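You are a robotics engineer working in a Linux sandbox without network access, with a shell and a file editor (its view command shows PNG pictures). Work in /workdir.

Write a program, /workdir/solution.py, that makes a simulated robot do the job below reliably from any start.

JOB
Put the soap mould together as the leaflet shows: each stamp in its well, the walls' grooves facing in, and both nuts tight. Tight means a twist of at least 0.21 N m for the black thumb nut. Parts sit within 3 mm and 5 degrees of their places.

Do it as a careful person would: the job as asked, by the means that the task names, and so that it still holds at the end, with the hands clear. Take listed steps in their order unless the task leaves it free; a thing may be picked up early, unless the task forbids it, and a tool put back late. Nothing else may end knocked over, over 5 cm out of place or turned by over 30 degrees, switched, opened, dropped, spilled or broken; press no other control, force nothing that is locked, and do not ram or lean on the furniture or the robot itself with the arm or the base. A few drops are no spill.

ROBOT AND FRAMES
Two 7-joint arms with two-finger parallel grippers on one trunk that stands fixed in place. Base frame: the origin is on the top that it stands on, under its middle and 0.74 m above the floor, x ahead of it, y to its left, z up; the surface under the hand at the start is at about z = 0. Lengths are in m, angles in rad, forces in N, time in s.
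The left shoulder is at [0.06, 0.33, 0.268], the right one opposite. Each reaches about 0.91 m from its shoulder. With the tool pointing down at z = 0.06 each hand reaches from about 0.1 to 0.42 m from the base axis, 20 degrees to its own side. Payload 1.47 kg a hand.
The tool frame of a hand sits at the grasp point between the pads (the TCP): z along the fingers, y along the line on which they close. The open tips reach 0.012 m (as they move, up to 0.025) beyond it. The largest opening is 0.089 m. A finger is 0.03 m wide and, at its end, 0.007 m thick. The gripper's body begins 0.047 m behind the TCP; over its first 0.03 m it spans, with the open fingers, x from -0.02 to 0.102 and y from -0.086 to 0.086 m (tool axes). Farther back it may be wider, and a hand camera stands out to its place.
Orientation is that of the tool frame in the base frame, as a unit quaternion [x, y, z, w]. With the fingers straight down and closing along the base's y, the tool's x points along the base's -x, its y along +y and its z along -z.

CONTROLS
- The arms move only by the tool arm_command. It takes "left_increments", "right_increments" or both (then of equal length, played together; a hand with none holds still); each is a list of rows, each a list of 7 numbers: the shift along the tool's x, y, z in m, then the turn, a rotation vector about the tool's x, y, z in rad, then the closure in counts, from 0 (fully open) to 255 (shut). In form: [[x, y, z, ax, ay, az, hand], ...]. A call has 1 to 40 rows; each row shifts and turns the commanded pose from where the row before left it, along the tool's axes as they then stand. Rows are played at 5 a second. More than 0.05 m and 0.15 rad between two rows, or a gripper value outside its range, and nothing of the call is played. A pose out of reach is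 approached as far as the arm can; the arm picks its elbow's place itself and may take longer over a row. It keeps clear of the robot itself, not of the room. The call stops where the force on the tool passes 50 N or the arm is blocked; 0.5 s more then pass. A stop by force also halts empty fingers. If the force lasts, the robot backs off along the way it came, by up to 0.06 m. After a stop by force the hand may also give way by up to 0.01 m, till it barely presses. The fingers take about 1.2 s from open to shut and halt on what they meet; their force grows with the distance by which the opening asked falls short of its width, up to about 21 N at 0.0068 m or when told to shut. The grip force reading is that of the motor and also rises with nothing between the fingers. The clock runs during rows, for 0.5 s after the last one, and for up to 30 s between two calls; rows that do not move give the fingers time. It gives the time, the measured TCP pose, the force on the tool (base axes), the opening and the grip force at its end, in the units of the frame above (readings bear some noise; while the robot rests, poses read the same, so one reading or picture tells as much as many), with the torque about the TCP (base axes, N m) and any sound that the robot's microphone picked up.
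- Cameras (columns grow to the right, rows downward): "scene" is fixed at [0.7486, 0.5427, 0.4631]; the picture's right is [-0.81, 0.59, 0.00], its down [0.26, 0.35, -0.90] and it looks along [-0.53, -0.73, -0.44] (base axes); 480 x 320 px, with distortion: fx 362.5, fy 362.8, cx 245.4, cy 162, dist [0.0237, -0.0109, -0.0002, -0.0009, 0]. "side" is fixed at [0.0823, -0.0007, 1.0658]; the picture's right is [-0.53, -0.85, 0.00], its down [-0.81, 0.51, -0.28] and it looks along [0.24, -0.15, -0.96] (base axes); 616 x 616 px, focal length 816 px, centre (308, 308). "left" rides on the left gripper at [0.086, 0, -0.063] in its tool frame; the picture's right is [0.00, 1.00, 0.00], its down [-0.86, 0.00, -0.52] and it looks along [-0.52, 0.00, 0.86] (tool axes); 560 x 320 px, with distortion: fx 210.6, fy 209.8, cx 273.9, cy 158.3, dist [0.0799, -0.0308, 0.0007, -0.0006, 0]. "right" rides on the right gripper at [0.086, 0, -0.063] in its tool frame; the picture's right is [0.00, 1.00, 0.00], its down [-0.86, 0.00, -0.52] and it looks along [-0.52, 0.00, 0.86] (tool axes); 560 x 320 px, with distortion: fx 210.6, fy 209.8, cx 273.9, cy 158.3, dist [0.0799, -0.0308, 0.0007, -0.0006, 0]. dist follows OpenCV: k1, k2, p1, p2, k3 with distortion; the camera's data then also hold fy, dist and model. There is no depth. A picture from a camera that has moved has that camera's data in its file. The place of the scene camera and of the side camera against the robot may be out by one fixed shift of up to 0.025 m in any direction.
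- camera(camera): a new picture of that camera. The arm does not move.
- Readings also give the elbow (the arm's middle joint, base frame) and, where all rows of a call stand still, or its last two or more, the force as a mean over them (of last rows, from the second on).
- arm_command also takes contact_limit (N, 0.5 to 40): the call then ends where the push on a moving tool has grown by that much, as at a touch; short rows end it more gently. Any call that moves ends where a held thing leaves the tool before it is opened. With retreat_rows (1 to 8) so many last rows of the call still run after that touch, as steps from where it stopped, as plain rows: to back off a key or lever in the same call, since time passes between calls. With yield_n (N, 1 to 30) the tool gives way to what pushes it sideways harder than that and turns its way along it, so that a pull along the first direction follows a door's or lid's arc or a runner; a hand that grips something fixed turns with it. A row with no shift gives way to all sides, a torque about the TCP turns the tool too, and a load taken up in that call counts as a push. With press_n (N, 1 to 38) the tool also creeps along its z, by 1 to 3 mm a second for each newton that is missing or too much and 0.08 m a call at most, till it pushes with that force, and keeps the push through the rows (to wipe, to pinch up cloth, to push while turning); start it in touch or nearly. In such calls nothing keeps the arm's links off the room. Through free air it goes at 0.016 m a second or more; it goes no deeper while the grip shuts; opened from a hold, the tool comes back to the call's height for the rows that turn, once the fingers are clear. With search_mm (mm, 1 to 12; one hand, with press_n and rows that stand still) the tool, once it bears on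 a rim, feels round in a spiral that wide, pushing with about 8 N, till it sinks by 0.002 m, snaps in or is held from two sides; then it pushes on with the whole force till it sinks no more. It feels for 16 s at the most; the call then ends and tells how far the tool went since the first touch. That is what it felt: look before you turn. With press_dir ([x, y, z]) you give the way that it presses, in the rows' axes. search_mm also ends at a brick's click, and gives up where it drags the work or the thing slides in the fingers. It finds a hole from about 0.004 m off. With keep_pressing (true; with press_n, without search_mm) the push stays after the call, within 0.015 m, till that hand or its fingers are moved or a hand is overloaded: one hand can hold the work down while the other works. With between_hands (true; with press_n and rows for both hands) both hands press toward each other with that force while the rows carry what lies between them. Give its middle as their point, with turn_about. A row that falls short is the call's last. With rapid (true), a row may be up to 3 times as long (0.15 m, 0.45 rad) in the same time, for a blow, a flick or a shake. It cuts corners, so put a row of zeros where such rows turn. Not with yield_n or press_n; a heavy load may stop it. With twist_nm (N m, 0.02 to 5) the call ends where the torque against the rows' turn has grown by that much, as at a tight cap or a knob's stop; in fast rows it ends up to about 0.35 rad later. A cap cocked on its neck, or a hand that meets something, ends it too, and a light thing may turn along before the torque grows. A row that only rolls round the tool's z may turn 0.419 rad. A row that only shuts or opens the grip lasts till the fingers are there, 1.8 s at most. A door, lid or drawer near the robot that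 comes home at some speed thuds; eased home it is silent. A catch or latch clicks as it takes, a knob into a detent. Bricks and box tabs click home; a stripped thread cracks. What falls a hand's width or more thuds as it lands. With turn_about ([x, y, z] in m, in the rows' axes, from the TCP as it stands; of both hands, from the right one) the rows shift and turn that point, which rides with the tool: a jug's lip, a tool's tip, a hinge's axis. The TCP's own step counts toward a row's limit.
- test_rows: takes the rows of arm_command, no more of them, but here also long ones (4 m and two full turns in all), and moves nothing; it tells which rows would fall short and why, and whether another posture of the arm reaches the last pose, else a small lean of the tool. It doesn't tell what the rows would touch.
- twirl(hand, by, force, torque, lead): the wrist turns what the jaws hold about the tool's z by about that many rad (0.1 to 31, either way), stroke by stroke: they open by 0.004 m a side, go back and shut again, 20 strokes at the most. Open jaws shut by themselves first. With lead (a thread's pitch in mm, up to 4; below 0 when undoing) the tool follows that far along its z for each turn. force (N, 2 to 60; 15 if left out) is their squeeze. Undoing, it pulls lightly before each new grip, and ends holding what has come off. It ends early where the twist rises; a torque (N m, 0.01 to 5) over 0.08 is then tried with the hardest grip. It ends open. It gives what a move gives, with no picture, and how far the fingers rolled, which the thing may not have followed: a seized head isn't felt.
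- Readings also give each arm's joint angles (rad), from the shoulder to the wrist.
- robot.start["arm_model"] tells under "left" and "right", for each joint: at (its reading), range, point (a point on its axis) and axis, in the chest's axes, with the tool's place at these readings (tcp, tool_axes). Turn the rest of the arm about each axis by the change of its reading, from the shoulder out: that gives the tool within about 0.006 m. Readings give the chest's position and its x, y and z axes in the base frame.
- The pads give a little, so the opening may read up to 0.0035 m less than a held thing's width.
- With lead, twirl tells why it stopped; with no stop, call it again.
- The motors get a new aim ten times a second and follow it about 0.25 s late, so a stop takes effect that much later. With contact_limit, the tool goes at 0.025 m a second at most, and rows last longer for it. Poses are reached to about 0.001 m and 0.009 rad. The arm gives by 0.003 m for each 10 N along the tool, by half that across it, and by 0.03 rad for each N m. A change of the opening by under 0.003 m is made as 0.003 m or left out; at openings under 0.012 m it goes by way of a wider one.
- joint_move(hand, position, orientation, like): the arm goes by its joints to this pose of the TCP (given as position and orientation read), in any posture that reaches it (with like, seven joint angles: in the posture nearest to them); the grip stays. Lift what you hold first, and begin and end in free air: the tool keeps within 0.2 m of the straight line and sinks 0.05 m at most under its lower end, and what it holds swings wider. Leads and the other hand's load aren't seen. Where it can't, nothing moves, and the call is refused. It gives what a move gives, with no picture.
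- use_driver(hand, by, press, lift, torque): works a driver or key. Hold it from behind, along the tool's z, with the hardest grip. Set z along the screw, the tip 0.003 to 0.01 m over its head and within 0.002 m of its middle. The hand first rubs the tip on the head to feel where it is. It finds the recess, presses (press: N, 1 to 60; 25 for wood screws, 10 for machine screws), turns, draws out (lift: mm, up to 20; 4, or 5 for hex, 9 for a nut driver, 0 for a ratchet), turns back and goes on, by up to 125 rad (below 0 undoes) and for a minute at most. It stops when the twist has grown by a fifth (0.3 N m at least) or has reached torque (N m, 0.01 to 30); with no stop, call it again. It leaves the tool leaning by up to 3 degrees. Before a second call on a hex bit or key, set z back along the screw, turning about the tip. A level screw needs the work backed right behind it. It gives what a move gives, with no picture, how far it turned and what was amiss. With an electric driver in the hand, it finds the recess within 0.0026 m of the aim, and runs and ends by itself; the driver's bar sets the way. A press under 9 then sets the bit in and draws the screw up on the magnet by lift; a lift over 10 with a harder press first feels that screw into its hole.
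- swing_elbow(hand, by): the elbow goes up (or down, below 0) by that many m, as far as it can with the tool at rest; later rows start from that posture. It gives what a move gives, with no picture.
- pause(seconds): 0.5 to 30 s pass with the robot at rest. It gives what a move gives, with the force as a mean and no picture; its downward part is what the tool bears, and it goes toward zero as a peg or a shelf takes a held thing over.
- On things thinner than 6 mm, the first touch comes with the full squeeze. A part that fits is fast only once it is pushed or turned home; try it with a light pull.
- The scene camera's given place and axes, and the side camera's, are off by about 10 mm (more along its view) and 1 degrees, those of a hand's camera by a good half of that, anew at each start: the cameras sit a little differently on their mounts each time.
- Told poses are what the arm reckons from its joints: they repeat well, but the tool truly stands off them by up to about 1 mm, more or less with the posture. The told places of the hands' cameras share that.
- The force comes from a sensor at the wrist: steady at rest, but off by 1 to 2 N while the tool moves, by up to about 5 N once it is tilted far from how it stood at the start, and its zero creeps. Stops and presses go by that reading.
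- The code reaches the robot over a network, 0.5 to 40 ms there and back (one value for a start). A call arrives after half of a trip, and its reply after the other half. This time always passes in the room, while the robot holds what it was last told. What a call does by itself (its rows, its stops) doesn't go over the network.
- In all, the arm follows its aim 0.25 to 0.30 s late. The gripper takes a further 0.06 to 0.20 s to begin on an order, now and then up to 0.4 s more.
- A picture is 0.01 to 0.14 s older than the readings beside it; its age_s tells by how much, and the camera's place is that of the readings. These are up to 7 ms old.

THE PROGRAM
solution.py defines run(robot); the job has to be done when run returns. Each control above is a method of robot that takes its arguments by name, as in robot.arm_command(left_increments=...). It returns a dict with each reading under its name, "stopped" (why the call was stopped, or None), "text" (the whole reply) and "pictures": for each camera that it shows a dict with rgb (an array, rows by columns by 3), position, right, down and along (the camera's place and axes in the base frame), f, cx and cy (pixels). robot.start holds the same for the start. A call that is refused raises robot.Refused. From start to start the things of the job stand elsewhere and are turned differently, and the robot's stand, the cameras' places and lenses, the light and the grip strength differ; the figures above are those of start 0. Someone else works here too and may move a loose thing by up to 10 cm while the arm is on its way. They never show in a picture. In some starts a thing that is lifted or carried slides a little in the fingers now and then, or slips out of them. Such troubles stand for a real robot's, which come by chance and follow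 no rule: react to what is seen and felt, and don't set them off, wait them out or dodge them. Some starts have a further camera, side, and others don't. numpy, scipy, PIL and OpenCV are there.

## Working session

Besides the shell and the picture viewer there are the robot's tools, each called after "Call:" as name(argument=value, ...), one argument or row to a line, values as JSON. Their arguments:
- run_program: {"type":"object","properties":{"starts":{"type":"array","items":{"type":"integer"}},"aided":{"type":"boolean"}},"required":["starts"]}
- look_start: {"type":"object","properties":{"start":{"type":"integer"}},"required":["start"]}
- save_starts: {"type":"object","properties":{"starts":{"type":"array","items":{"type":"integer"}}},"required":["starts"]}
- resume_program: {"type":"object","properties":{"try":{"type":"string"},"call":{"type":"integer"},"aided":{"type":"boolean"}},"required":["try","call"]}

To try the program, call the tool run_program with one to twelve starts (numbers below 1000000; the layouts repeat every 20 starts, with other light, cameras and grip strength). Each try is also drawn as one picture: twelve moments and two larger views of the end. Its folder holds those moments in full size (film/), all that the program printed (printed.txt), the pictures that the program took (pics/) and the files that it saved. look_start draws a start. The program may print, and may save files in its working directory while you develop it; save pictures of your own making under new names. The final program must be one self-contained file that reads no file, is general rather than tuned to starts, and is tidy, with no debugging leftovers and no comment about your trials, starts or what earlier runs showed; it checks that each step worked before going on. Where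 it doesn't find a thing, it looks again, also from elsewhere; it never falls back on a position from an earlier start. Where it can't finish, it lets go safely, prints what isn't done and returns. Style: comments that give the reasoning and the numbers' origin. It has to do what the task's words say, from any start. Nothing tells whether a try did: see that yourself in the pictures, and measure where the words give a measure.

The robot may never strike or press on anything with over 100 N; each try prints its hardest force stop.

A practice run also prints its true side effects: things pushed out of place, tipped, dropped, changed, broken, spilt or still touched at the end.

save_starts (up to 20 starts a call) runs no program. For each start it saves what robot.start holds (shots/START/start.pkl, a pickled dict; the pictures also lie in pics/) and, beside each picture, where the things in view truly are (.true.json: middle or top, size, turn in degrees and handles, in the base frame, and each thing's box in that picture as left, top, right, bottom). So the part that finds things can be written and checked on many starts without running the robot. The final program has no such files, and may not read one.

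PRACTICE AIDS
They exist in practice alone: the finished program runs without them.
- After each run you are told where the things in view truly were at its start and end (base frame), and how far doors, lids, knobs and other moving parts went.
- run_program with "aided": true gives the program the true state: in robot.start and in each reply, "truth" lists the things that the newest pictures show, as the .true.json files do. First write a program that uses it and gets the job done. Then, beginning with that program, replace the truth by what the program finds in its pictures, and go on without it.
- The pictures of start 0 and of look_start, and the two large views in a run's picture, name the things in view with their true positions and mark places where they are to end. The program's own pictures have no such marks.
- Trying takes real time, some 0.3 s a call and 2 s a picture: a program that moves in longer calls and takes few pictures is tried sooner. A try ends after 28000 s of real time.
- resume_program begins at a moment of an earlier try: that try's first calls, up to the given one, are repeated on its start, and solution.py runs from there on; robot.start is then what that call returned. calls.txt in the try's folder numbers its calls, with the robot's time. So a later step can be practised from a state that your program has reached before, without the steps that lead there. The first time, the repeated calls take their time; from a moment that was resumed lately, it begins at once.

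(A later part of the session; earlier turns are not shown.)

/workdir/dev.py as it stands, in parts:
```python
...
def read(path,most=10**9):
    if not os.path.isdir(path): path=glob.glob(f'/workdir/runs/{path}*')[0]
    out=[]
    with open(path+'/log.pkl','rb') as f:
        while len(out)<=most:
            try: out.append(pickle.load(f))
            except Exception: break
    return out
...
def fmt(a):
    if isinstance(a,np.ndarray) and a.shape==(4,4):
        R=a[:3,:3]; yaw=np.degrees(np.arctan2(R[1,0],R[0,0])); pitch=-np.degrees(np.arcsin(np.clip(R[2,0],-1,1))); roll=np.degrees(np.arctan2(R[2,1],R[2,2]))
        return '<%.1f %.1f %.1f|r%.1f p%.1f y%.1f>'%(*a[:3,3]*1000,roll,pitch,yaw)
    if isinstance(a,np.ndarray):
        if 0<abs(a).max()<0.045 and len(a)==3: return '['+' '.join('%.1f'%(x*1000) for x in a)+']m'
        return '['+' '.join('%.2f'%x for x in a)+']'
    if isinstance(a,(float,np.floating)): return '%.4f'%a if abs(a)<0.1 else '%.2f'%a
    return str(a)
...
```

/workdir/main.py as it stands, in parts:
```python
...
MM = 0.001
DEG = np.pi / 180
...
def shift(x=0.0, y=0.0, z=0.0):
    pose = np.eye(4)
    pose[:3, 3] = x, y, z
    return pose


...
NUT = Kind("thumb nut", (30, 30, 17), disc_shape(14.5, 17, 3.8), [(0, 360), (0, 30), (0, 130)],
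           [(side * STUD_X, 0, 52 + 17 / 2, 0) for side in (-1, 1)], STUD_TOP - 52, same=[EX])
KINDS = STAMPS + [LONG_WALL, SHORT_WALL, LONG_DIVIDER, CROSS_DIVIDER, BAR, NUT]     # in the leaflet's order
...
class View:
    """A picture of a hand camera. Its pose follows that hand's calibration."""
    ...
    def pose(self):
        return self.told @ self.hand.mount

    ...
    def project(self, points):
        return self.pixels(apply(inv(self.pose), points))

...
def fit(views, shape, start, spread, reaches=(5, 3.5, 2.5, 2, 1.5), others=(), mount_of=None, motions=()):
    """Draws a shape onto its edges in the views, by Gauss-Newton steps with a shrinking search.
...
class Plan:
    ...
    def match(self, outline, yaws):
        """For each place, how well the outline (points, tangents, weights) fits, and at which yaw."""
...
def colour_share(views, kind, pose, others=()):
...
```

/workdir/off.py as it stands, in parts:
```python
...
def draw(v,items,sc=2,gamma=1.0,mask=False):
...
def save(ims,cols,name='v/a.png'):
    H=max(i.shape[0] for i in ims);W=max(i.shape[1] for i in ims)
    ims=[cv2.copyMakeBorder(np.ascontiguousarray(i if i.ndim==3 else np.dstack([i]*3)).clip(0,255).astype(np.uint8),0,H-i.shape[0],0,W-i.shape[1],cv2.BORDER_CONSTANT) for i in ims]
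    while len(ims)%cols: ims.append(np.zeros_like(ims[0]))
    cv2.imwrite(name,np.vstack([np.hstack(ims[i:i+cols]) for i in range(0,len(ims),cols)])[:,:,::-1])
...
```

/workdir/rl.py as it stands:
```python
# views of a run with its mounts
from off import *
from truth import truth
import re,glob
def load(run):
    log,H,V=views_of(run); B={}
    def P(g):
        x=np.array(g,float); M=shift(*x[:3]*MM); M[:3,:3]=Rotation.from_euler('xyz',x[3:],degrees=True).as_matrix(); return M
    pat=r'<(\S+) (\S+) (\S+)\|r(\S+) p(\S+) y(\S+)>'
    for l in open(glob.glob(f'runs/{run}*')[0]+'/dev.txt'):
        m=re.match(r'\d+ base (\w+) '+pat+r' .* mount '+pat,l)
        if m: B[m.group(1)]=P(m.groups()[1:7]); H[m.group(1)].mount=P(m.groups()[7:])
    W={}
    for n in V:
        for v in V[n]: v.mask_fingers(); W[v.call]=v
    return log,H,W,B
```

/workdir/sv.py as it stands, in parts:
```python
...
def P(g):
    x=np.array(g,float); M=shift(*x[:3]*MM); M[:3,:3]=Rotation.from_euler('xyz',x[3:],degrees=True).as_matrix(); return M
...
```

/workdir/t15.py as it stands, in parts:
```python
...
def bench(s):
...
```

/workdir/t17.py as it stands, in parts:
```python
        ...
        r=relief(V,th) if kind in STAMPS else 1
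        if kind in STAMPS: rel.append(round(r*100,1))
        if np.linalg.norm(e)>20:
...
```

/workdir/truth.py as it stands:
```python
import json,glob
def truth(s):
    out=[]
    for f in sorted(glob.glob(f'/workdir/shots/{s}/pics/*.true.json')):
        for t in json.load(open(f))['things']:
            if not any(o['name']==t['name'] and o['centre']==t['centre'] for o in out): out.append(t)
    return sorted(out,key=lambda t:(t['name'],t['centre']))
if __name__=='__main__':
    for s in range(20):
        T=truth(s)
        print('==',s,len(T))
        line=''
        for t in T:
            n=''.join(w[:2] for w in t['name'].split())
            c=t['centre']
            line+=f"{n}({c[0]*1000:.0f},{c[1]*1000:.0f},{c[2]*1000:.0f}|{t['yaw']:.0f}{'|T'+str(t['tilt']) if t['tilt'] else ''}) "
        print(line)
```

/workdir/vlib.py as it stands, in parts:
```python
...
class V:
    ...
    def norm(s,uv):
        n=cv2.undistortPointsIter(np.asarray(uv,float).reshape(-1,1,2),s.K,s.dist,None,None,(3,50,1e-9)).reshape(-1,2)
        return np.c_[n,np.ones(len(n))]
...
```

```bash
cd /workdir && export OMP_NUM_THREADS=1 OPENBLAS_NUM_THREADS=1 && sed -i 's/if 0<abs(a).max()<0.045 and len(a)==3:/if len(a)==3 and 0<abs(a).max()<0.045:/' dev.py && sed -i 's/rel.append(round(r\*100,1))/rel.append(round(float(r)*100,1))/' t17.py && (python t17.py 103 104 105 106 107 > /tmp/a.txt 2>&1 & python t17.py 108 110 111 114 116 118 > /tmp/b.txt 2>&1; wait); cat /tmp/a.txt /tmp/b.txt
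```

```text
  103 199 lavender stamp moved <178.5 514.1 18.0|r90.0 p-0.0 y0.7> 0.51
  103 367 lavender stamp moved <182.5 523.6 19.4|r65.8 p-0.0 y-83.4> 0.43
  103 390 lavender stamp moved <188.3 600.6 18.0|r90.0 p-0.0 y-163.1> 0.55
  103 524 lavender stamp moved <183.1 596.5 18.0|r90.0 p-0.0 y-89.6> 0.45
  103 626 lavender stamp moved <191.7 622.9 19.2|r60.2 p-0.0 y56.5> 0.47
103 mean err 0.87 relief [5.9, 4.4, inf, inf, inf, inf, 1.4]
  104 744 nut2 <208.3 399.0 17.2|r62.8 p-0.0 y-87.6> 0.51
  104 838 nut2 <366.5 484.0 29.2|r87.2 p-0.0 y-0.1> 0.49
  104 857 nut2 <366.9 485.0 15.0|r90.0 p-0.0 y1.8> 0.49
104 mean err 0.9 relief [4.8, 5.0, 7.0, 5.7, 3.2, 3.7]
  105 144 lavender stamp moved <238.8 -289.7 15.4|r0.0 p-0.0 y0.0> 0.75
  105 606 clamp bar [-0.5  0.1 -0.2] tilt 5 0 q 0.75
  105 735 nut2 <338.1 -225.8 16.7|r0.0 p-0.0 y0.0> 0.67
  105 751 nut2 <338.0 -225.7 16.7|r0.0 p-0.0 y0.0> 0.65
  105 767 nut2 <338.0 -225.7 16.7|r0.0 p-0.0 y0.0> 0.66
  105 783 nut2 <337.9 -225.7 16.7|r0.0 p-0.0 y0.0> 0.64
  105 799 nut2 <337.9 -225.6 16.7|r0.0 p-0.0 y0.0> 0.66
  105 815 nut2 <338.0 -225.7 16.7|r0.0 p-0.0 y0.0> 0.66
  105 831 nut2 <338.0 -225.8 16.7|r0.0 p-0.0 y0.0> 0.66
  105 847 nut2 <338.1 -225.8 16.7|r0.0 p-0.0 y0.0> 0.66
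  105 863 nut2 <338.0 -225.7 16.7|r0.0 p-0.0 y0.0> 0.67
  105 879 nut2 <338.2 -225.6 16.7|r0.0 p-0.0 y0.0> 0.66
  105 895 nut2 <338.0 -225.6 16.7|r0.0 p-0.0 y0.0> 0.66
  105 911 nut2 <338.0 -225.7 16.7|r0.0 p-0.0 y0.0> 0.64
  105 927 nut2 <337.9 -225.7 16.7|r0.0 p-0.0 y0.0> 0.66
  105 943 nut2 <337.9 -225.7 16.7|r0.0 p-0.0 y0.0> 0.66
  105 959 nut2 <338.0 -225.9 16.7|r0.0 p-0.0 y0.0> 0.65
105 mean err 0.95 relief [6.2, 3.8, 4.7, 4.8, 5.6, 3.4, 3.4]
  106 936 nut2 <353.6 -458.1 8.5|r0.0 p-0.0 y0.0> 0.67
106 mean err 0.69 relief [3.3, 2.4, 4.1, 4.4, 2.2, 2.2]
  107 141 lavender stamp moved <333.1 -319.4 15.9|r0.0 p-0.0 y0.0> 0.75
  107 872 nut2 <210.0 -356.2 17.1|r0.0 p-0.0 y0.0> 0.67
  107 1068 thumb nut [6.1 0.5 0. ] tilt 90 90 q 0.58
107 mean err 0.93 relief [4.6, 4.6, 4.8, 5.6, 5.7, 3.6, 3.7]
  108 217 pine stamp [ 4.1 -9.7  0.1] tilt 0 0 q 0.92
  108 320 honey stamp moved <455.2 43.7 18.0|r90.0 p-0.0 y84.6> 0.61
  108 373 honey stamp moved <94.1 -7.5 7.3|r0.0 p-0.0 y0.0> 0.81
  108 384 honey stamp moved <94.0 -7.5 7.3|r0.0 p-0.0 y0.0> 0.72
  108 567 long wall moved <102.1 6.1 20.0|r0.0 p0.0 y90.2> 0.83
  108 671 long wall moved <102.5 4.8 20.0|r0.0 p0.0 y89.9> 0.82
  108 776 long wall moved <102.0 5.1 19.9|r0.0 p0.0 y90.1> 0.82
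  108 880 long wall moved <101.7 5.0 19.9|r0.0 p0.0 y89.9> 0.8
  108 984 long wall moved <103.0 5.1 20.0|r0.0 p0.0 y89.9> 0.81
  108 1088 long wall moved <101.9 3.8 19.1|r0.5 p-0.1 y90.1> 0.87
108 mean err 1.83 relief [5.2, 4.3, 6.0, 6.7, 5.3, 4.4, 4.8, inf, 3.2, 4.3]
110 mean err 1.01 relief [5.5, 3.1, 3.9, 3.9, 2.6, 2.6]
  111 722 nut2 <185.5 -335.5 16.9|r0.0 p-0.0 y0.0> 0.6
111 mean err 0.81 relief [8.4, 5.5, 7.3, 6.8, 4.9, 4.7]
  114 699 nut2 <206.3 -402.2 17.1|r0.0 p-0.0 y0.0> 0.68
114 mean err 0.77 relief [4.4, 3.8, 5.2, 4.6, 2.9, 3.5]
  116 427 short wall [-0.8 -0.2 -1.9] tilt 89 90 q 0.78
  116 449 short wall [ 7.7 -0.9 -1.7] tilt 88 90 q 0.76
  116 644 nut2 <185.4 -336.0 16.7|r0.0 p-0.0 y0.0> 0.57
116 mean err 1.33 relief [3.2, 3.6, 5.2, 5.0, 2.6, 3.2]
  118 217 pine stamp moved <280.2 -309.6 15.9|r0.0 p-0.0 y0.0> 0.83
  118 629 nut2 <198.2 -311.0 17.2|r0.0 p-0.0 y0.0> 0.57
  118 719 thumb nut [ 1.4 -0.2  3.8] tilt 49 48 q 0.51
118 mean err 0.96 relief [6.8, 5.3, 6.3, 6.8, 6.5, 3.5, 3.4]
```

```bash
cd /workdir && sed -n '/^735/,/^768/p' runs/020_start105*/dev.txt | cut -c1-200; echo; sed -n '/^4[0-9][0-9] .*long wall/,/^57[0-9]/p' runs/020_start108*/dev.txt | cut -c1-180 | head -70
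```

```text
735   measure thumb nut <337.8 -226.5 16.0|r-5.0 p0.4 y-0.1> 0.70 -> <338.1 -225.7 16.5|r-0.0 p0.0 y-0.0> 0.67
735 direct thumb nut right <0.0 0.0 19.9|r180.0 p-0.0 y0.0> 0.0480 0.25 [0.36 -0.14 0.00 2.86 -0.00 0.41 -0.43] 1.00
741   last look [-0.3 -0.5 0.2]m 0.55 93.50
741   measure thumb nut <338.0 -226.5 17.0|r-4.9 p0.5 y-0.0> 0.66 -> <337.9 -225.8 16.5|r-0.0 p0.0 y-0.0> 0.62
743   last look [0.1 -0.2 0.1]m 0.19 99.98
743 MISHAP the thumb nut is no longer where it was 
751   measure thumb nut <337.9 -226.4 16.2|r-4.6 p-0.5 y0.0> 0.66 -> <338.0 -225.7 16.5|r-0.0 p-0.0 y-0.0> 0.66
751 direct thumb nut right <0.0 0.0 19.9|r180.0 p-0.0 y0.0> 0.0480 0.25 [0.36 -0.14 0.00 2.86 -0.00 0.41 -0.43] 1.00
757   last look [-0.5 -0.6 -0.5]m 0.57 93.01
757   measure thumb nut <338.0 -226.5 16.8|r-4.9 p-0.4 y0.0> 0.63 -> <337.9 -225.7 16.5|r-0.0 p-0.0 y-0.0> 0.61
759   last look [-0.3 -0.6 -0.5]m 0.17 99.98
759 MISHAP the thumb nut is no longer where it was 
767   measure thumb nut <337.8 -226.4 16.0|r-4.4 p-0.3 y-0.0> 0.68 -> <338.0 -225.7 16.5|r0.0 p-0.0 y-91.2> 0.67
767 direct thumb nut right <0.0 0.0 19.9|r180.0 p-0.0 y0.0> 0.0480 0.25 [0.36 -0.14 0.00 2.86 -0.00 0.41 -0.43] 1.00
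773   last look [-0.3 -0.5 -0.3]m 0.56 93.39
773   measure thumb nut <338.0 -226.5 16.6|r-4.9 p-0.3 y0.0> 0.64 -> <337.9 -225.8 16.5|r-0.0 p-0.0 y-0.0> 0.62
775   last look [-0.2 -0.1 -0.0]m 0.11 99.97
775 MISHAP the thumb nut is no longer where it was 
783   measure thumb nut <337.9 -226.3 16.4|r-4.2 p-0.4 y0.0> 0.64 -> <337.9 -225.7 16.5|r-0.0 p-0.0 y0.0> 0.64
783 direct thumb nut right <0.0 0.0 19.9|r180.0 p-0.0 y0.0> 0.0480 0.25 [0.36 -0.14 0.00 2.86 -0.00 0.41 -0.43] 1.00
789   last look [-0.4 -0.4 -0.3]m 0.57 93.20
789   measure thumb nut <337.9 -226.5 16.9|r-5.2 p-0.5 y-0.0> 0.62 -> <337.8 -225.7 16.5|r-0.0 p0.0 y-0.0> 0.61
791   last look [0.2 -0.3 -0.0]m 0.0574 99.98
791 MISHAP the thumb nut is no longer where it was 
799   measure thumb nut <338.1 -226.3 16.4|r-5.3 p-2.0 y0.1> 0.67 -> <337.9 -225.6 16.5|r0.0 p-0.0 y-91.7> 0.66
799 direct thumb nut right <0.0 0.0 19.9|r180.0 p-0.0 y0.0> 0.0480 0.25 [0.36 -0.14 0.00 2.86 -0.00 0.41 -0.43] 1.00
805   last look [-0.3 -0.6 -0.5]m 0.56 93.12
805   measure thumb nut <338.2 -226.4 16.9|r-5.0 p-1.7 y0.1> 0.62 -> <337.9 -225.7 16.5|r-0.0 p-0.0 y-0.0> 0.62
807   last look [-0.3 -0.7 -0.4]m 0.12 99.98
807 MISHAP the thumb nut is no longer where it was 
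815   measure thumb nut <337.7 -226.4 15.7|r-4.5 p-0.3 y-0.0> 0.68 -> <337.9 -225.7 16.5|r-0.0 p-0.0 y-0.0> 0.67
815 direct thumb nut right <0.0 0.0 19.9|r180.0 p-0.0 y0.0> 0.0480 0.25 [0.36 -0.14 0.00 2.86 -0.00 0.41 -0.43] 1.00
821   last look [-0.3 -0.6 -0.3]m 0.59 93.38
821   measure thumb nut <337.9 -226.5 16.5|r-4.8 p-0.4 y0.0> 0.65 -> <337.9 -225.8 16.5|r-0.0 p0.0 y-0.0> 0.63
823   last look [0.1 -0.4 0.2]m 0.12 99.99
823 MISHAP the thumb nut is no longer where it was 
831   measure thumb nut <338.0 -226.5 15.9|r-4.5 p-1.7 y0.1> 0.68 -> <337.9 -225.8 16.5|r0.0 p0.0 y-179.6> 0.67
831 direct thumb nut right <0.0 0.0 19.9|r180.0 p-0.0 y0.0> 0.0480 0.25 [0.36 -0.14 0.00 2.86 -0.00 0.41 -0.43] 1.00
837   last look [-0.2 -0.6 -0.4]m 0.58 92.37
837   measure thumb nut <338.2 -226.7 16.7|r-5.4 p-1.8 y0.1> 0.64 -> <337.9 -225.9 16.5|r-0.0 p-0.0 y0.0> 0.63
839   last look [-0.6 -0.4 -0.5]m 0.0568 99.97
839 MISHAP the thumb nut is no longer where it was 
847   measure thumb nut <338.1 -226.6 16.2|r-5.1 p-1.4 y0.1> 0.67 -> <338.0 -225.8 16.5|r-0.0 p-0.0 y-0.0> 0.66
847 direct thumb nut right <0.0 0.0 19.9|r180.0 p-0.0 y0.0> 0.0480 0.25 [0.36 -0.14 0.00 2.86 -0.00 0.41 -0.43] 1.00
853   last look [-0.4 -0.3 -0.1]m 0.57 93.46
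853   measure thumb nut <337.9 -226.6 16.6|r-5.1 p-0.1 y-0.0> 0.65 -> <337.9 -225.8 16.5|r-0.0 p0.0 y-0.0> 0.62
855   last look [-0.5 -0.7 -0.7]m 0.0603 99.97
855 MISHAP the thumb nut is no longer where it was 
863   measure thumb nut <337.9 -226.3 16.2|r-4.2 p0.0 y-0.0> 0.67 -> <338.0 -225.7 16.5|r-0.0 p-0.0 y-0.0> 0.67
863 direct thumb nut right <0.0 0.0 19.9|r180.0 p-0.0 y0.0> 0.0480 0.25 [0.36 -0.14 0.00 2.86 -0.00 0.41 -0.43] 1.00
869   last look [-0.5 -0.7 -0.5]m 0.56 93.16
869   measure thumb nut <338.2 -226.5 16.9|r-4.6 p-1.3 y0.0> 0.62 -> <337.9 -225.8 16.5|r-0.0 p-0.0 y-0.0> 0.62
871   last look [0.1 -0.2 0.2]m 0.17 99.99
871 MISHAP the thumb nut is no longer where it was 
879   measure thumb nut <337.9 -226.2 16.0|r-3.9 p0.1 y-0.0> 0.67 -> <338.1 -225.6 16.5|r-0.0 p0.0 y-0.0> 0.67
879 direct thumb nut right <0.0 0.0 19.9|r180.0 p-0.0 y0.0> 0.0480 0.25 [0.36 -0.14 0.00 2.86 -0.00 0.41 -0.43] 1.00
885   last look [-0.4 -0.9 0.0]m 0.55 92.58
885   measure thumb nut <338.1 -226.4 17.4|r-4.5 p0.4 y-0.0> 0.61 -> <338.0 -225.8 16.5|r-0.0 p0.0 y-0.0> 0.59
887   last look [-0.6 -0.1 -0.3]m 0.17 99.97
887 MISHAP the thumb nut is no longer where it was 
895   measure thumb nut <337.5 -226.2 15.5|r-3.0 p0.6 y-0.0> 0.68 -> <337.9 -225.6 16.5|r-0.0 p-0.0 y-0.0> 0.67
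895 direct thumb nut right <0.0 0.0 19.9|r180.0 p-0.0 y0.0> 0.0480 0.25 [0.36 -0.14 0.00 2.86 -0.00 0.41 -0.43] 1.00
901   last look [-0.4 -0.6 -0.5]m 0.57 92.92
901   measure thumb nut <337.7 -226.2 16.3|r-2.7 p0.3 y-0.0> 0.61 -> <337.9 -225.7 16.5|r-0.0 p0.0 y-0.0> 0.62
903   last look [-0.5 -0.9 -1.0]m 0.12 99.97
903 MISHAP the thumb nut is no longer where it was 
911   measure thumb nut <338.0 -226.3 15.7|r-4.1 p-2.0 y0.1> 0.66 -> <338.0 -225.6 16.5|r-0.0 p-0.0 y0.0> 0.65
911 direct thumb nut right <0.0 0.0 19.9|r180.0 p-0.0 y0.0> 0.0480 0.25 [0.36 -0.14 0.00 2.86 -0.00 0.41 -0.43] 1.00
917   last look [-0.5 -0.5 -0.1]m 0.60 93.33
917   measure thumb nut <337.8 -226.3 16.8|r-4.2 p0.2 y-0.0> 0.62 -> <337.7 -225.8 16.5|r-0.0 p0.0 y-0.0> 0.60
919   last look [-0.2 -0.2 -0.2]m 0.0557 99.97
919 MISHAP the thumb nut is no longer where it was 
927   measure thumb nut <337.7 -226.5 15.6|r-4.3 p-1.0 y0.0> 0.68 -> <337.9 -225.7 16.5|r-0.0 p-0.0 y-0.0> 0.66
927 direct thumb nut right <0.0 0.0 19.9|r180.0 p-0.0 y0.0> 0.0480 0.25 [0.36 -0.14 0.00 2.86 -0.00 0.41 -0.43] 1.00
933   last look [-0.3 -0.6 -0.3]m 0.56 93.36
933   measure thumb nut <338.0 -226.7 16.8|r-5.6 p-0.8 y0.0> 0.64 -> <337.8 -225.8 16.5|r-0.0 p0.0 y-0.0> 0.62
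935   last look [-0.3 -0.5 -0.4]m 0.12 99.97
935 MISHAP the thumb nut is no longer where it was 
943   measure thumb nut <337.7 -226.4 15.6|r-4.2 p-0.6 y0.0> 0.69 -> <337.9 -225.6 16.5|r-0.0 p-0.0 y-0.7> 0.67
943 direct thumb nut right <0.0 0.0 19.9|r180.0 p-0.0 y0.0> 0.0480 0.25 [0.36 -0.14 0.00 2.86 -0.00 0.41 -0.43] 1.00
949   last look [-0.2 -0.7 -0.2]m 0.57 93.33
949   measure thumb nut <338.2 -226.6 17.0|r-5.2 p-1.4 y0.1> 0.64 -> <337.9 -225.8 16.5|r-0.0 p-0.0 y-0.0> 0.61
951   last look [-0.0 -0.1 0.1]m 0.19 99.99
951 MISHAP the thumb nut is no longer where it was 
959   measure thumb nut <338.0 -226.6 16.0|r-4.3 p-1.4 y0.1> 0.65 -> <337.9 -225.8 16.5|r-0.0 p-0.0 y-0.7> 0.66
959 direct thumb nut right <0.0 0.0 19.9|r180.0 p-0.0 y0.0> 0.0480 0.25 [0.36 -0.14 0.00 2.86 -0.00 0.41 -0.43] 1.00
965   last look [-0.4 -0.7 -0.4]m 0.56 93.47
965   measure thumb nut <338.0 -226.8 16.8|r-5.6 p-0.7 y0.0> 0.63 -> <337.9 -225.9 16.5|r-0.0 p0.0 y-0.0> 0.61
967   last look [-0.2 -0.3 -0.5]m 0.0580 99.97
967 MISHAP the thumb nut is no longer where it was 

422   measure long wall <189.3 345.1 27.1|r1.2 p0.0 y89.1> 0.84 -> <189.3 345.1 27.1|r1.2 p0.0 y89.1> 0.84
422 direct long wall left <26.5 -0.0 23.7|r180.0 p-30.0 y180.0> 0.0280 4.47 [-0.81 -0.52 0.00 3.10 0.40 1.01 -2.68] 3.27
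428   last look [0.0 0.4 0.1]m 0.97 116.83
428   measure long wall <189.3 345.3 27.1|r1.2 p-0.0 y89.1> 0.86 -> <189.3 345.3 27.1|r1.2 p-0.0 y89.1> 0.86
430   last look [-0.2 0.2 0.2]m 0.94 113.00
430   measure long wall <189.2 345.4 27.0|r1.0 p-0.0 y89.0> 0.86 -> <189.2 345.4 27.0|r1.0 p-0.0 y89.0> 0.86
433   shut 0.0100 [-0.04 1.03 0.73] [-0.06 -0.02 0.03]
438   in hand [0.50 0.00 -0.00] [0.85 9.06 -0.01] [0.86 8.01 -0.57]
438   SLID <0.0 0.0 -9.1|r-0.0 p0.0 y0.0>
438   base <-0.2 0.4 -0.0|r0.0 p-0.0 y0.0> 0.83 302.00 0.83
440   in hand [0.86 0.03 -0.01] [0.87 0.30 0.00] [0.89 -1.33 -0.68]
441   feed [0.1 -0.2 26.6]m [-0.85 -0.48 0.62] [-30.0 -40.0 20.0]m True
442   in hand [0.86 -0.03 -0.01] [0.87 0.81 0.01] [0.89 -1.36 -0.78]
443   rubbed 0.0009 [-0.0 -0.5 24.7]m [-0.43 -0.64 -0.66] [-0.13 0.01 -0.01]
444   feed [-0.1 -0.4 8.3]m [-0.35 0.12 -0.68] [-0.15 -0.07 0.06] True
445   in hand [0.87 0.04 -0.02] [0.87 0.34 0.00] [0.87 -2.19 -1.05]
446   rubbed 0.0009 [-0.0 -0.3 7.4]m [-0.35 0.30 0.78] [-0.20 -0.05 0.07]
447   feed [-0.0 -0.3 7.4]m [-0.55 0.22 0.72] [-0.15 -0.06 0.06] True
458   check long wall <-1.5 0.3 3.1|r2.4 p1.2 y-0.1> 0.45 422.04
458 MISHAP the long wall does not sit right 
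464   measure long wall <370.3 364.1 26.8|r-0.5 p-0.1 y-92.4> 0.88 -> <370.3 364.1 26.8|r-0.5 p-0.1 y-92.4> 0.88
464 direct long wall left <14.0 -0.0 27.0|r180.0 p-0.0 y180.0> 0.0170 1.50 [-0.07 -0.16 0.00 2.80 0.00 0.50 1.46] 1.02
469   last look [0.3 -0.4 0.4]m 0.95 98.96
469   measure long wall <370.6 364.1 27.4|r-0.7 p0.0 y-92.5> 0.89 -> <370.8 364.2 27.9|r-0.0 p0.0 y-92.5> 0.85
471   last look [-0.0 -0.2 -0.5]m 0.91 104.39
471   measure long wall <370.6 364.1 27.4|r-0.7 p-0.1 y-92.4> 0.89 -> <370.8 364.3 27.9|r-0.0 p0.0 y-92.4> 0.86
474   shut 0.0100 [-0.64 0.22 0.30] [0.03 -0.06 0.00]
479   in hand [0.88 -0.02 -0.01] [0.88 0.03 -0.01] [0.88 -0.05 0.00]
479   base <0.8 0.4 -0.0|r0.0 p-0.0 y-0.1> 0.77 218.29 0.77
481   in hand [0.90 -0.03 -0.01] [0.90 0.03 -0.02] [0.90 -0.01 -0.09]
482   feed [-0.4 -0.2 39.8]m [-0.52 0.23 0.55] [-0.09 -0.04 -0.01] True
483   rubbed 0.0009 [-0.5 0.2 39.6]m [-0.72 -0.28 3.57] [0.00 -0.07 0.06]
484   in hand [0.86 0.02 -0.00] [0.86 0.04 0.00] [0.86 -0.06 0.22]
485   rubbed 0.0014 [-0.9 0.1 39.5]m [-0.35 -0.32 3.93] [-0.22 0.02 -0.03]
486   rubbed 0.0019 [-0.3 -0.4 39.4]m [-0.25 -0.86 3.62] [20.0 -10.0 20.0]m
487   in hand [0.92 -0.10 0.01] [0.92 -0.08 -0.00] [0.81 -0.26 1.07]
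488   rubbed 0.0024 [-0.3 -0.4 39.3]m [0.39 -0.73 3.81] [-0.03 -0.06 -0.03]
489   rubbed 0.0014 [-0.2 -0.7 39.3]m [0.40 -0.42 2.94] [-0.02 -0.09 -0.04]
500   in hand [0.85 -0.13 -0.00] [0.89 -0.38 -0.00] [0.79 -0.64 1.00]
500   base <0.2 0.2 -0.1|r0.0 p-0.0 y-0.0> 0.74 584.04 0.74
502   in hand [0.88 -0.13 -0.00] [0.91 -0.39 -0.00] [0.83 -0.57 0.94]
503   feed [0.1 0.1 39.6]m [-0.76 0.22 0.66] [0.02 -0.05 -0.01] True
504   rubbed 0.0009 [-0.2 -0.4 39.1]m [-0.25 0.60 4.06] [0.17 0.08 -0.02]
505   in hand [0.85 -0.11 -0.00] [0.91 -0.50 -0.02] [0.93 -0.77 -0.08]
506   rubbed 0.0014 [-0.1 -0.4 38.8]m [-0.37 -0.20 3.46] [-0.07 -0.02 -0.03]
507   rubbed 0.0019 [0.0 -0.6 38.7]m [-0.09 -0.05 3.26] [-0.03 -0.07 0.04]
508   in hand [0.84 -0.11 -0.01] [0.91 -0.51 -0.01] [0.92 -0.90 -0.01]
509   rubbed 0.0024 [0.1 -0.4 38.6]m [0.74 -0.12 3.33] [-40.0 -10.0 -30.0]m
510   rubbed 0.0014 [0.1 0.1 38.5]m [0.04 -0.38 3.29] [-0.04 0.03 -0.07]
521   in hand [0.78 -0.13 0.00] [0.67 0.23 0.01] [0.89 -1.16 0.01]
521   base <0.1 0.1 -0.1|r0.0 p-0.0 y-0.0> 0.75 585.73 0.75
523   in hand [0.81 -0.13 0.01] [0.91 -0.79 -0.01] [0.93 -1.14 0.00]
524   feed [0.2 0.1 38.5]m [-0.06 0.03 0.99] [0.0 -10.0 -20.0]m True
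525   rubbed 0.0009 [-0.0 -0.3 38.4]m [-1.31 1.35 6.00] [30.0 30.0 -20.0]m
526   in hand [0.81 -0.16 0.01] [0.89 -0.70 -0.01] [0.92 -1.10 -0.02]
527   rubbed 0.0014 [-0.1 -0.1 38.3]m [-0.05 -0.72 3.42] [-0.07 0.01 0.00]
528   rubbed 0.0019 [0.4 -0.2 38.2]m [0.64 -0.35 3.66] [-0.06 0.05 -0.07]
529   in hand [0.77 -0.14 0.01] [0.67 0.41 0.01] [0.84 -1.77 -0.70]
530   rubbed 0.0024 [0.1 -0.0 38.0]m [0.82 -0.68 3.68] [0.07 0.01 -0.01]
531   rubbed 0.0014 [-0.4 0.2 38.1]m [-0.31 -0.73 3.62] [0.02 0.02 0.05]
542   in hand [0.69 -0.08 0.01] [0.66 0.17 0.01] [0.89 -1.83 0.16]
542   base <0.1 0.2 -0.1|r-0.0 p-0.0 y-0.0> 0.76 590.24 0.76
544   in hand [0.73 -0.07 0.03] [0.70 -0.08 0.01] [0.92 -1.75 -0.09]
545   feed [0.6 -0.1 37.9]m [0.11 0.29 0.52] [-40.0 10.0 -20.0]m True
546   rubbed 0.0009 [0.5 -0.3 37.9]m [-0.38 1.31 5.41] [-0.02 0.11 -0.04]
547   in hand [0.78 -0.08 0.03] [0.71 -0.21 0.01] [0.92 -1.71 -0.14]
548   rubbed 0.0014 [0.3 -0.5 37.9]m [0.83 -1.04 4.44] [0.08 0.00 -0.07]
549   rubbed 0.0019 [0.5 0.1 37.8]m [0.74 0.45 3.52] [-0.05 -0.04 -0.01]
550   in hand [0.74 -0.08 0.02] [0.61 0.29 0.01] [0.85 -1.81 0.19]
551   rubbed 0.0024 [0.2 -0.1 37.6]m [0.71 -0.51 3.25] [0.0 -30.0 -20.0]m
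```

```bash
cd /workdir && export OMP_NUM_THREADS=1 OPENBLAS_NUM_THREADS=1 && cat > t18.py <<'EOF'
# last looks of run 020: edge support and colour with the current code
from t15 import *
for s in map(int,sys.argv[1:]):
    J=bench(s); K={k.name:k for k in KINDS}; H={h.name:h for h in J.hands}
    d=glob.glob(f'runs/020_start{s}*')[0]
    log=dev.read(d,1100); FHs={n:FH(n) for n in H}; cams={}
    for i,(name,kw,r) in enumerate(log):
        for k in H:
            if k+'_opening' in r: FHs[k].opening=r[k+'_opening']; FHs[k].pose=shift(*r[k+'_position'])
        if name=='camera': cams[i]=(kw['camera'],FHs[kw['camera']].opening,FHs[kw['camera']].pose)
    def view(i):
        n,o,p=cams[i]; H[n].opening=o; H[n].pose=p; return View(log[i][2]['pictures'][n],H[n])
    last=None; low={}
    for l in open(d+'/dev.txt'):
        m=re.match(r'(\d+) +measure (\w+ \w+) .* -> '+pat,l)
        if m: last=(K[m.group(2)],P(m.groups()[2:]))
        m=re.match(r'(\d+) +last look .*\]m? (\S+) (\S+)$',l)
        if not m or int(m.group(1))>=len(log): continue
        n=int(m.group(1)); v=view(n); kind,pose=last
        f=max((fit([v],kind.shape,pose@t,[1.5*MM]*3+[1*DEG]*3,(8,5,3,2)) for t in kind.twins),key=lambda f:f.support); c=colour_share([v],kind,f.pose)
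        if f.support<0.5 or c<0.6 or float(m.group(2))<0.3:
            if not (s==105 and n>800): print(' ',s,n,kind.name,'old',m.group(2),'support %.2f colour %.2f'%(f.support,c),'moved %.1f'%(1000*np.linalg.norm((f.pose-pose)[:3,3])))
    del log
EOF
(python t18.py 102 103 104 105 106 107 > /tmp/a.txt 2>&1 & python t18.py 108 110 111 114 116 118 > /tmp/b.txt 2>&1; wait); cat /tmp/a.txt /tmp/b.txt
```

```text
  102 128 lavender stamp old 0.0000 support 0.24 colour 0.00 moved 1.7
  103 204 lavender stamp old 0.47 support 0.48 colour 0.79 moved 2.7
  103 206 lavender stamp old 0.31 support 0.42 colour 0.43 moved 1.8
  103 396 lavender stamp old 0.38 support 0.40 colour 0.57 moved 0.4
  103 398 lavender stamp old 0.18 support 0.32 colour 0.29 moved 1.1
  103 411 lavender stamp old 0.17 support 0.30 colour 0.43 moved 2.8
  103 424 lavender stamp old 0.30 support 0.36 colour 0.50 moved 1.6
  103 437 lavender stamp old 0.31 support 0.39 colour 0.50 moved 3.0
  103 439 lavender stamp old 0.24 support 0.40 colour 0.36 moved 2.5
  103 452 lavender stamp old 0.25 support 0.42 colour 0.36 moved 2.1
  103 465 lavender stamp old 0.35 support 0.38 colour 0.50 moved 1.4
  103 467 lavender stamp old 0.25 support 0.33 colour 0.57 moved 2.7
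  103 480 lavender stamp old 0.42 support 0.40 colour 0.64 moved 2.2
  103 482 lavender stamp old 0.17 support 0.34 colour 0.29 moved 1.6
  103 495 lavender stamp old 0.37 support 0.39 colour 0.57 moved 1.9
  103 497 lavender stamp old 0.18 support 0.31 colour 0.36 moved 2.2
  103 510 lavender stamp old 0.44 support 0.44 colour 0.64 moved 1.8
  103 512 lavender stamp old 0.13 support 0.35 colour 0.21 moved 0.8
  103 530 lavender stamp old 0.41 support 0.42 colour 0.77 moved 1.0
  103 532 lavender stamp old 0.35 support 0.33 colour 0.85 moved 0.8
  103 632 lavender stamp old 0.43 support 0.41 colour 0.71 moved 1.1
  103 634 lavender stamp old 0.0000 support 0.29 colour 0.00 moved 3.0
  103 785 lavender stamp old 0.20 support 0.41 colour 0.29 moved 2.4
  104 620 thumb nut old 0.35 support 0.37 colour 1.00 moved 0.5
  104 622 thumb nut old 0.32 support 0.33 colour 1.00 moved 1.4
  104 730 thumb nut old 0.22 support 0.21 colour 1.00 moved 2.0
  104 749 thumb nut old 0.16 support 0.15 colour 0.86 moved 1.6
  104 967 thumb nut old 0.39 support 0.41 colour 1.00 moved 0.7
  104 969 thumb nut old 0.30 support 0.29 colour 1.00 moved 2.8
  105 129 lavender stamp old 0.0000 support 0.24 colour 0.00 moved 3.1
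  105 743 thumb nut old 0.19 support 0.44 colour 1.00 moved 0.4
  105 759 thumb nut old 0.17 support 0.41 colour 1.00 moved 0.7
  105 775 thumb nut old 0.11 support 0.40 colour 1.00 moved 0.2
  105 791 thumb nut old 0.0574 support 0.42 colour 1.00 moved 0.5
  107 90 lavender stamp old 0.0000 support 0.21 colour 0.00 moved 2.2
  108 203 pine stamp old 0.0000 support 0.22 colour 0.00 moved 1.1
  110 568 long divider old 0.0515 support 0.71 colour 0.83 moved 2.5
  110 643 long divider old 0.0000 support 0.35 colour 0.92 moved 1.2
  110 656 long divider old 0.10 support 0.75 colour 0.92 moved 2.0
  110 669 long divider old 0.0529 support 0.41 colour 1.00 moved 3.5
  111 469 long divider old 0.24 support 0.85 colour 1.00 moved 0.7
  116 653 thumb nut old 0.38 support 0.36 colour 1.00 moved 0.9
  118 203 pine stamp old 0.0000 support 0.29 colour 0.00 moved 1.1
```

```bash
cd /workdir && export OMP_NUM_THREADS=1 OPENBLAS_NUM_THREADS=1 && cat > t19.py <<'EOF'
from rl import *
from sv import P,pat
import sys
out=[]
for s,calls in ((105,(741,743)),(116,(651,653)),(107,(1068,))):
    log,H,W,B=load(f'020_start{s}'); d=glob.glob(f'runs/020_start{s}*')[0]
    for c in calls:
        last=None
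        for l in open(d+'/dev.txt'):
            m=re.match(r'(\d+) +measure (\w+ \w+) .* -> '+pat,l)
            if m and int(m.group(1))<=c: last=P(m.groups()[2:])
        for v in [W[k] for k in sorted(W) if k<=c][-(2 if s==107 else 1):]:
          u=v.project(last[None,:3,3])[0]; r=int(210*0.024/np.linalg.norm(v.pose[:3,3]-last[:3,3]))+4
          for items in ([],[(NUT.shape,last)]):
            im=draw(v,items,sc=4,gamma=0.5); x,y=(u*4).astype(int)
            im=im[max(0,y-4*r):y+4*r,max(0,x-4*r):x+4*r]; out.append(cv2.resize(im,(330,330),interpolation=cv2.INTER_CUBIC))
    del log,W
save(out,4)
EOF
python t19.py
```

```text
(no output)
```

View /workdir/v/a.png

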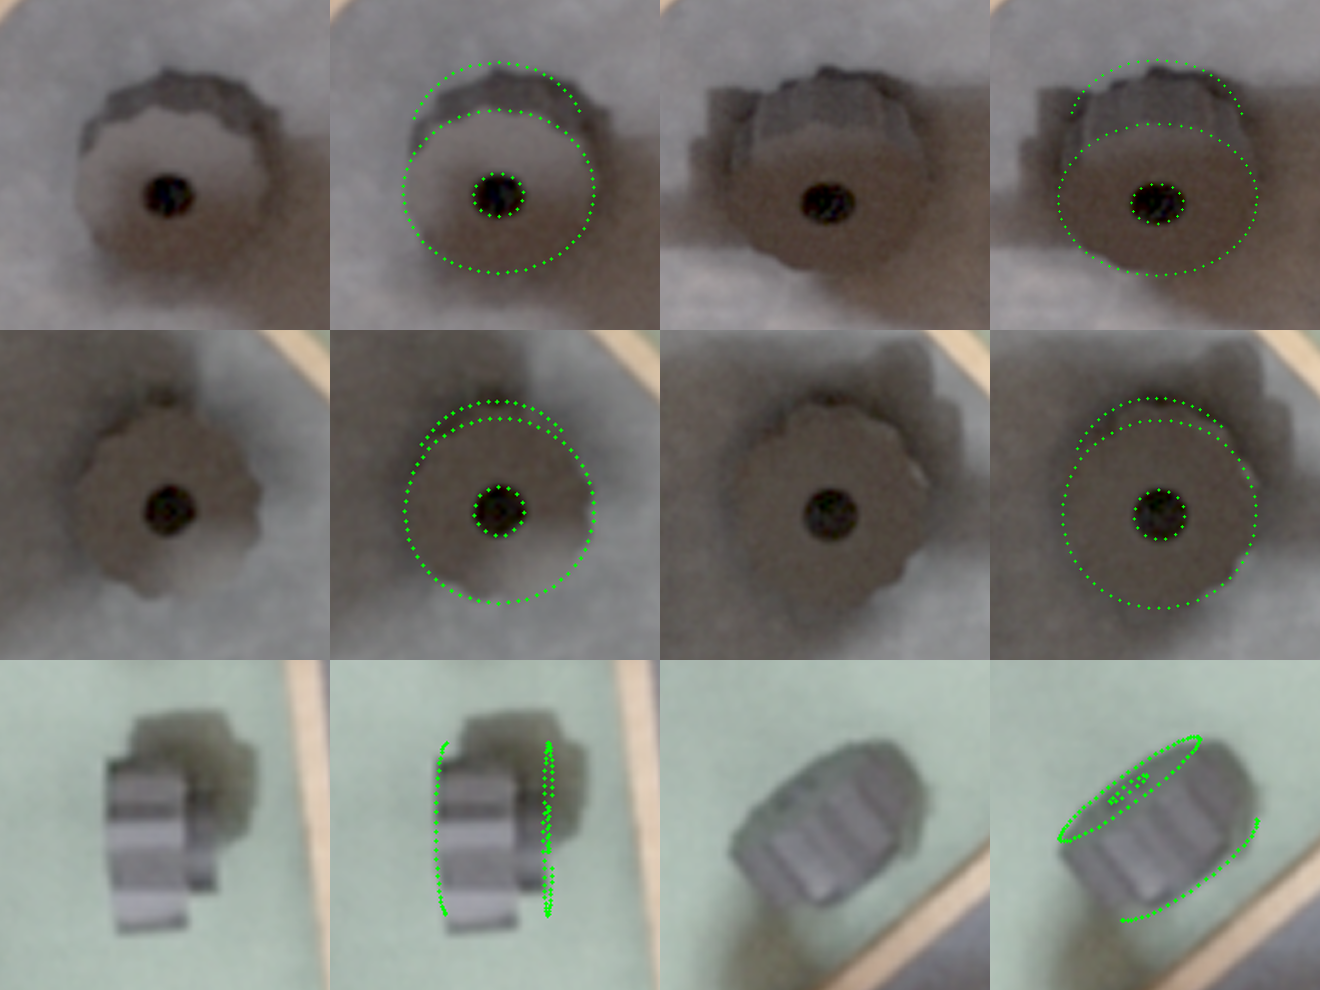

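```bash
cd /workdir && export OMP_NUM_THREADS=1 OPENBLAS_NUM_THREADS=1; grep -n "nut" runs/020_start107*/dev.txt | sed -n '8,40p' | cut -c1-190; echo; grep "nut" runs/020_start118*/dev.txt | cut -c1-190; python - <<'EOF'
from truth import truth
for s in (0,3,7,18):
    print([t for t in truth(s) if 'nut' in t['name']])
EOF
```

```text
288:872   measure thumb nut <209.7 -356.4 16.0|r-1.0 p-1.9 y0.0> 0.72 -> <209.7 -356.3 16.5|r-0.0 p-0.0 y0.0> 0.70
289:872 direct thumb nut right <0.9 0.0 21.8|r180.0 p24.0 y-0.0> 0.0480 4.95 [-0.20 -0.32 0.00 2.98 0.03 0.90 0.03] 2.44
291:878   measure thumb nut <209.7 -356.3 16.3|r-0.2 p-1.2 y0.0> 0.70 -> <209.7 -356.3 16.5|r-0.0 p-0.0 y0.0> 0.68
293:880   measure thumb nut <209.9 -356.4 16.7|r-0.5 p-1.0 y0.0> 0.67 -> <209.7 -356.3 16.5|r-0.0 p-0.0 y0.0> 0.66
300:956   check thumb nut <0.0 -0.2 0.1|r-1.9 p-0.3 y0.0> 0.58 220.55
301:962   refresh thumb nut <220.9 364.2 16.5|r-0.9 p-7.1 y0.1> 0.34 127.00
302:962 found thumb nut 1 <204.0 408.7 16.3|r55.9 p-1.4 y-92.0> 0.52
303:968   refresh thumb nut <204.5 407.0 14.9|r56.7 p-0.4 y-90.4> 0.39 74.32
304:968 found thumb nut 1 <204.3 388.4 15.3|r50.4 p-7.4 y-55.2> 0.52
305:974   refresh thumb nut <203.9 388.7 15.2|r49.9 p-7.1 y-54.9> 0.35 95.88
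306:974 found thumb nut 1 <208.3 394.3 19.0|r27.4 p3.2 y-178.5> 0.41
307:974   measure thumb nut <208.1 394.4 18.8|r27.3 p3.0 y-178.5> 0.41 -> <207.2 395.0 19.5|r55.0 p2.7 y-131.0> 0.42
308:1018 found thumb nut 1 <253.4 -264.2 11.7|r74.6 p0.2 y3.2> 0.51
310:1025   refresh thumb nut <252.1 -263.7 11.3|r73.8 p-0.3 y1.6> 0.39 80.66
311:1025 found thumb nut 1 <258.3 -263.8 24.0|r94.9 p0.3 y-12.5> 0.54
312:1025   measure thumb nut <257.9 -264.3 22.6|r93.8 p0.1 y-10.5> 0.54 -> <253.5 -264.4 13.5|r88.4 p-0.0 y-7.1> 0.62
313:1025 direct thumb nut right <16.5 0.0 13.8|r180.0 p50.0 y-0.0> 0.0480 5.55 [-0.29 -0.29 0.00 3.10 1.05 0.79 -2.66] 7.43
315:1032   measure thumb nut <253.8 -264.5 12.8|r87.5 p-0.0 y-7.9> 0.64 -> <253.8 -264.5 12.8|r87.5 p-0.0 y-7.9> 0.64
316:1033 MISHAP the way to the thumb nut is blocked 
318:1043   measure thumb nut <253.3 -264.4 13.4|r88.6 p0.1 y-6.6> 0.65 -> <253.3 -264.4 13.4|r88.6 p0.1 y-6.6> 0.65
319:1043 direct thumb nut right <14.8 0.0 22.9|r180.0 p50.0 y-0.0> 0.0480 5.29 [-0.34 -0.26 0.00 3.08 1.01 0.80 -2.70] 7.25
321:1050   measure thumb nut <253.2 -264.4 13.2|r88.6 p-0.0 y-6.6> 0.68 -> <253.2 -264.4 13.2|r88.6 p-0.0 y-6.6> 0.68
323:1052   measure thumb nut <253.3 -264.4 12.9|r88.3 p-0.0 y-6.9> 0.67 -> <253.3 -264.4 12.9|r88.3 p-0.0 y-6.9> 0.67
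326:1058 MISHAP the fingers did not get the thumb nut 
328:1068   refresh thumb nut <256.4 -263.4 12.8|r88.2 p0.1 y-2.9> 0.48 79.81
329:1068   measure thumb nut <258.6 -263.5 11.2|r86.8 p0.1 y-4.3> 0.48 -> <261.6 -264.0 10.1|r85.5 p-0.3 y-7.7> 0.52
330:1068 direct thumb nut right <16.5 0.0 13.8|r180.0 p50.0 y-0.0> 0.0480 4.90 [-0.20 -0.29 0.00 3.09 1.08 0.71 -2.61] 7.43
332:1074   measure thumb nut <261.6 -264.1 10.0|r85.8 p0.1 y-6.6> 0.58 -> <261.6 -264.1 10.0|r85.8 p0.1 y-6.6> 0.58
334:1076   measure thumb nut <261.8 -264.0 10.4|r85.4 p-0.1 y-7.4> 0.56 -> <261.8 -264.0 10.4|r85.4 p-0.1 y-7.4> 0.56
342:1106   check thumb nut <-0.2 -1.1 -0.5|r1.8 p-1.1 y0.0> 0.0362 221.29
343:1106 MISHAP the nut is not tight 
344:1112   refresh thumb nut <453.6 -85.9 90.5|r3.2 p-5.8 y-168.4> 0.0000 131.24
345:1112 found thumb nut 1 <477.1 -63.7 13.6|r-13.2 p-2.7 y0.4> 0.53

76 found thumb nut 2 <197.9 -310.3 16.7|r1.1 p-0.4 y-0.0> 0.66 <202.9 -229.0 11.7|r-36.9 p-2.8 y0.7> 0.61
629   measure thumb nut <197.5 -311.2 15.4|r-1.8 p-1.3 y0.0> 0.62 -> <197.4 -311.4 15.1|r-2.9 p-1.2 y-0.7> 0.63
629 direct thumb nut right <-9.7 0.0 21.9|r180.0 p-24.0 y0.0> 0.0480 3.82 [-0.11 -0.47 0.00 3.09 0.22 0.86 -2.76] 2.44
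636   measure thumb nut <198.2 -311.2 16.2|r2.4 p1.2 y-157.7> 0.64 -> <198.0 -311.1 16.5|r0.0 p0.0 y-157.7> 0.63
638   measure thumb nut <198.5 -311.3 16.5|r-1.6 p-2.4 y0.0> 0.63 -> <198.1 -311.1 16.5|r-0.0 p-0.0 y0.0> 0.61
713   check thumb nut <0.7 -0.3 -0.5|r0.3 p-1.2 y-0.0> 0.69 213.56
719   measure thumb nut <203.0 -230.1 13.0|r-47.8 p-1.4 y-0.7> 0.70 -> <203.1 -230.1 12.8|r47.0 p0.7 y-179.2> 0.70
719 direct thumb nut right <12.2 0.0 16.8|r180.0 p36.0 y-0.0> 0.0370 16.71 [0.10 -0.75 1.05 3.12 0.76 0.80 1.87] 4.24
725   measure thumb nut <203.3 -230.0 13.3|r47.8 p-0.4 y-179.0> 0.71 -> <203.3 -230.0 13.3|r47.8 p-0.4 y-179.0> 0.71
727   measure thumb nut <203.2 -230.0 13.1|r47.7 p-0.1 y-179.5> 0.73 -> <203.2 -230.0 13.1|r47.7 p-0.1 y-179.5> 0.73
803   check thumb nut <-0.1 -0.3 -0.5|r-0.7 p1.3 y-0.0> 0.67 206.71
[{'name': 'black thumb nut', 'centre': [0.335, -0.578, 0.009], 'size': [0.03, 0.03, 0.017], 'yaw': 124.0, 'tilt': 0, 'foot_top_z': [0.0, 0.017]}]
[{'name': 'black thumb nut', 'centre': [0.286, -0.374, 0.009], 'size': [0.03, 0.03, 0.017], 'yaw': 26.0, 'tilt': 0, 'foot_top_z': [0.0, 0.017]}]
[{'name': 'black thumb nut', 'centre': [0.255, -0.264, 0.015], 'size': [0.03, 0.03, 0.017], 'yaw': 173.0, 'tilt': 90, 'foot_top_z': [-0.004, 0.033], 'box': [12, -9, 39, 5]}]
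[{'name': 'black thumb nut', 'centre': [0.203, -0.23, 0.013], 'size': [0.03, 0.03, 0.017], 'yaw': 172.0, 'tilt': 48, 'foot_top_z': [-0.006, 0.032]}]
```

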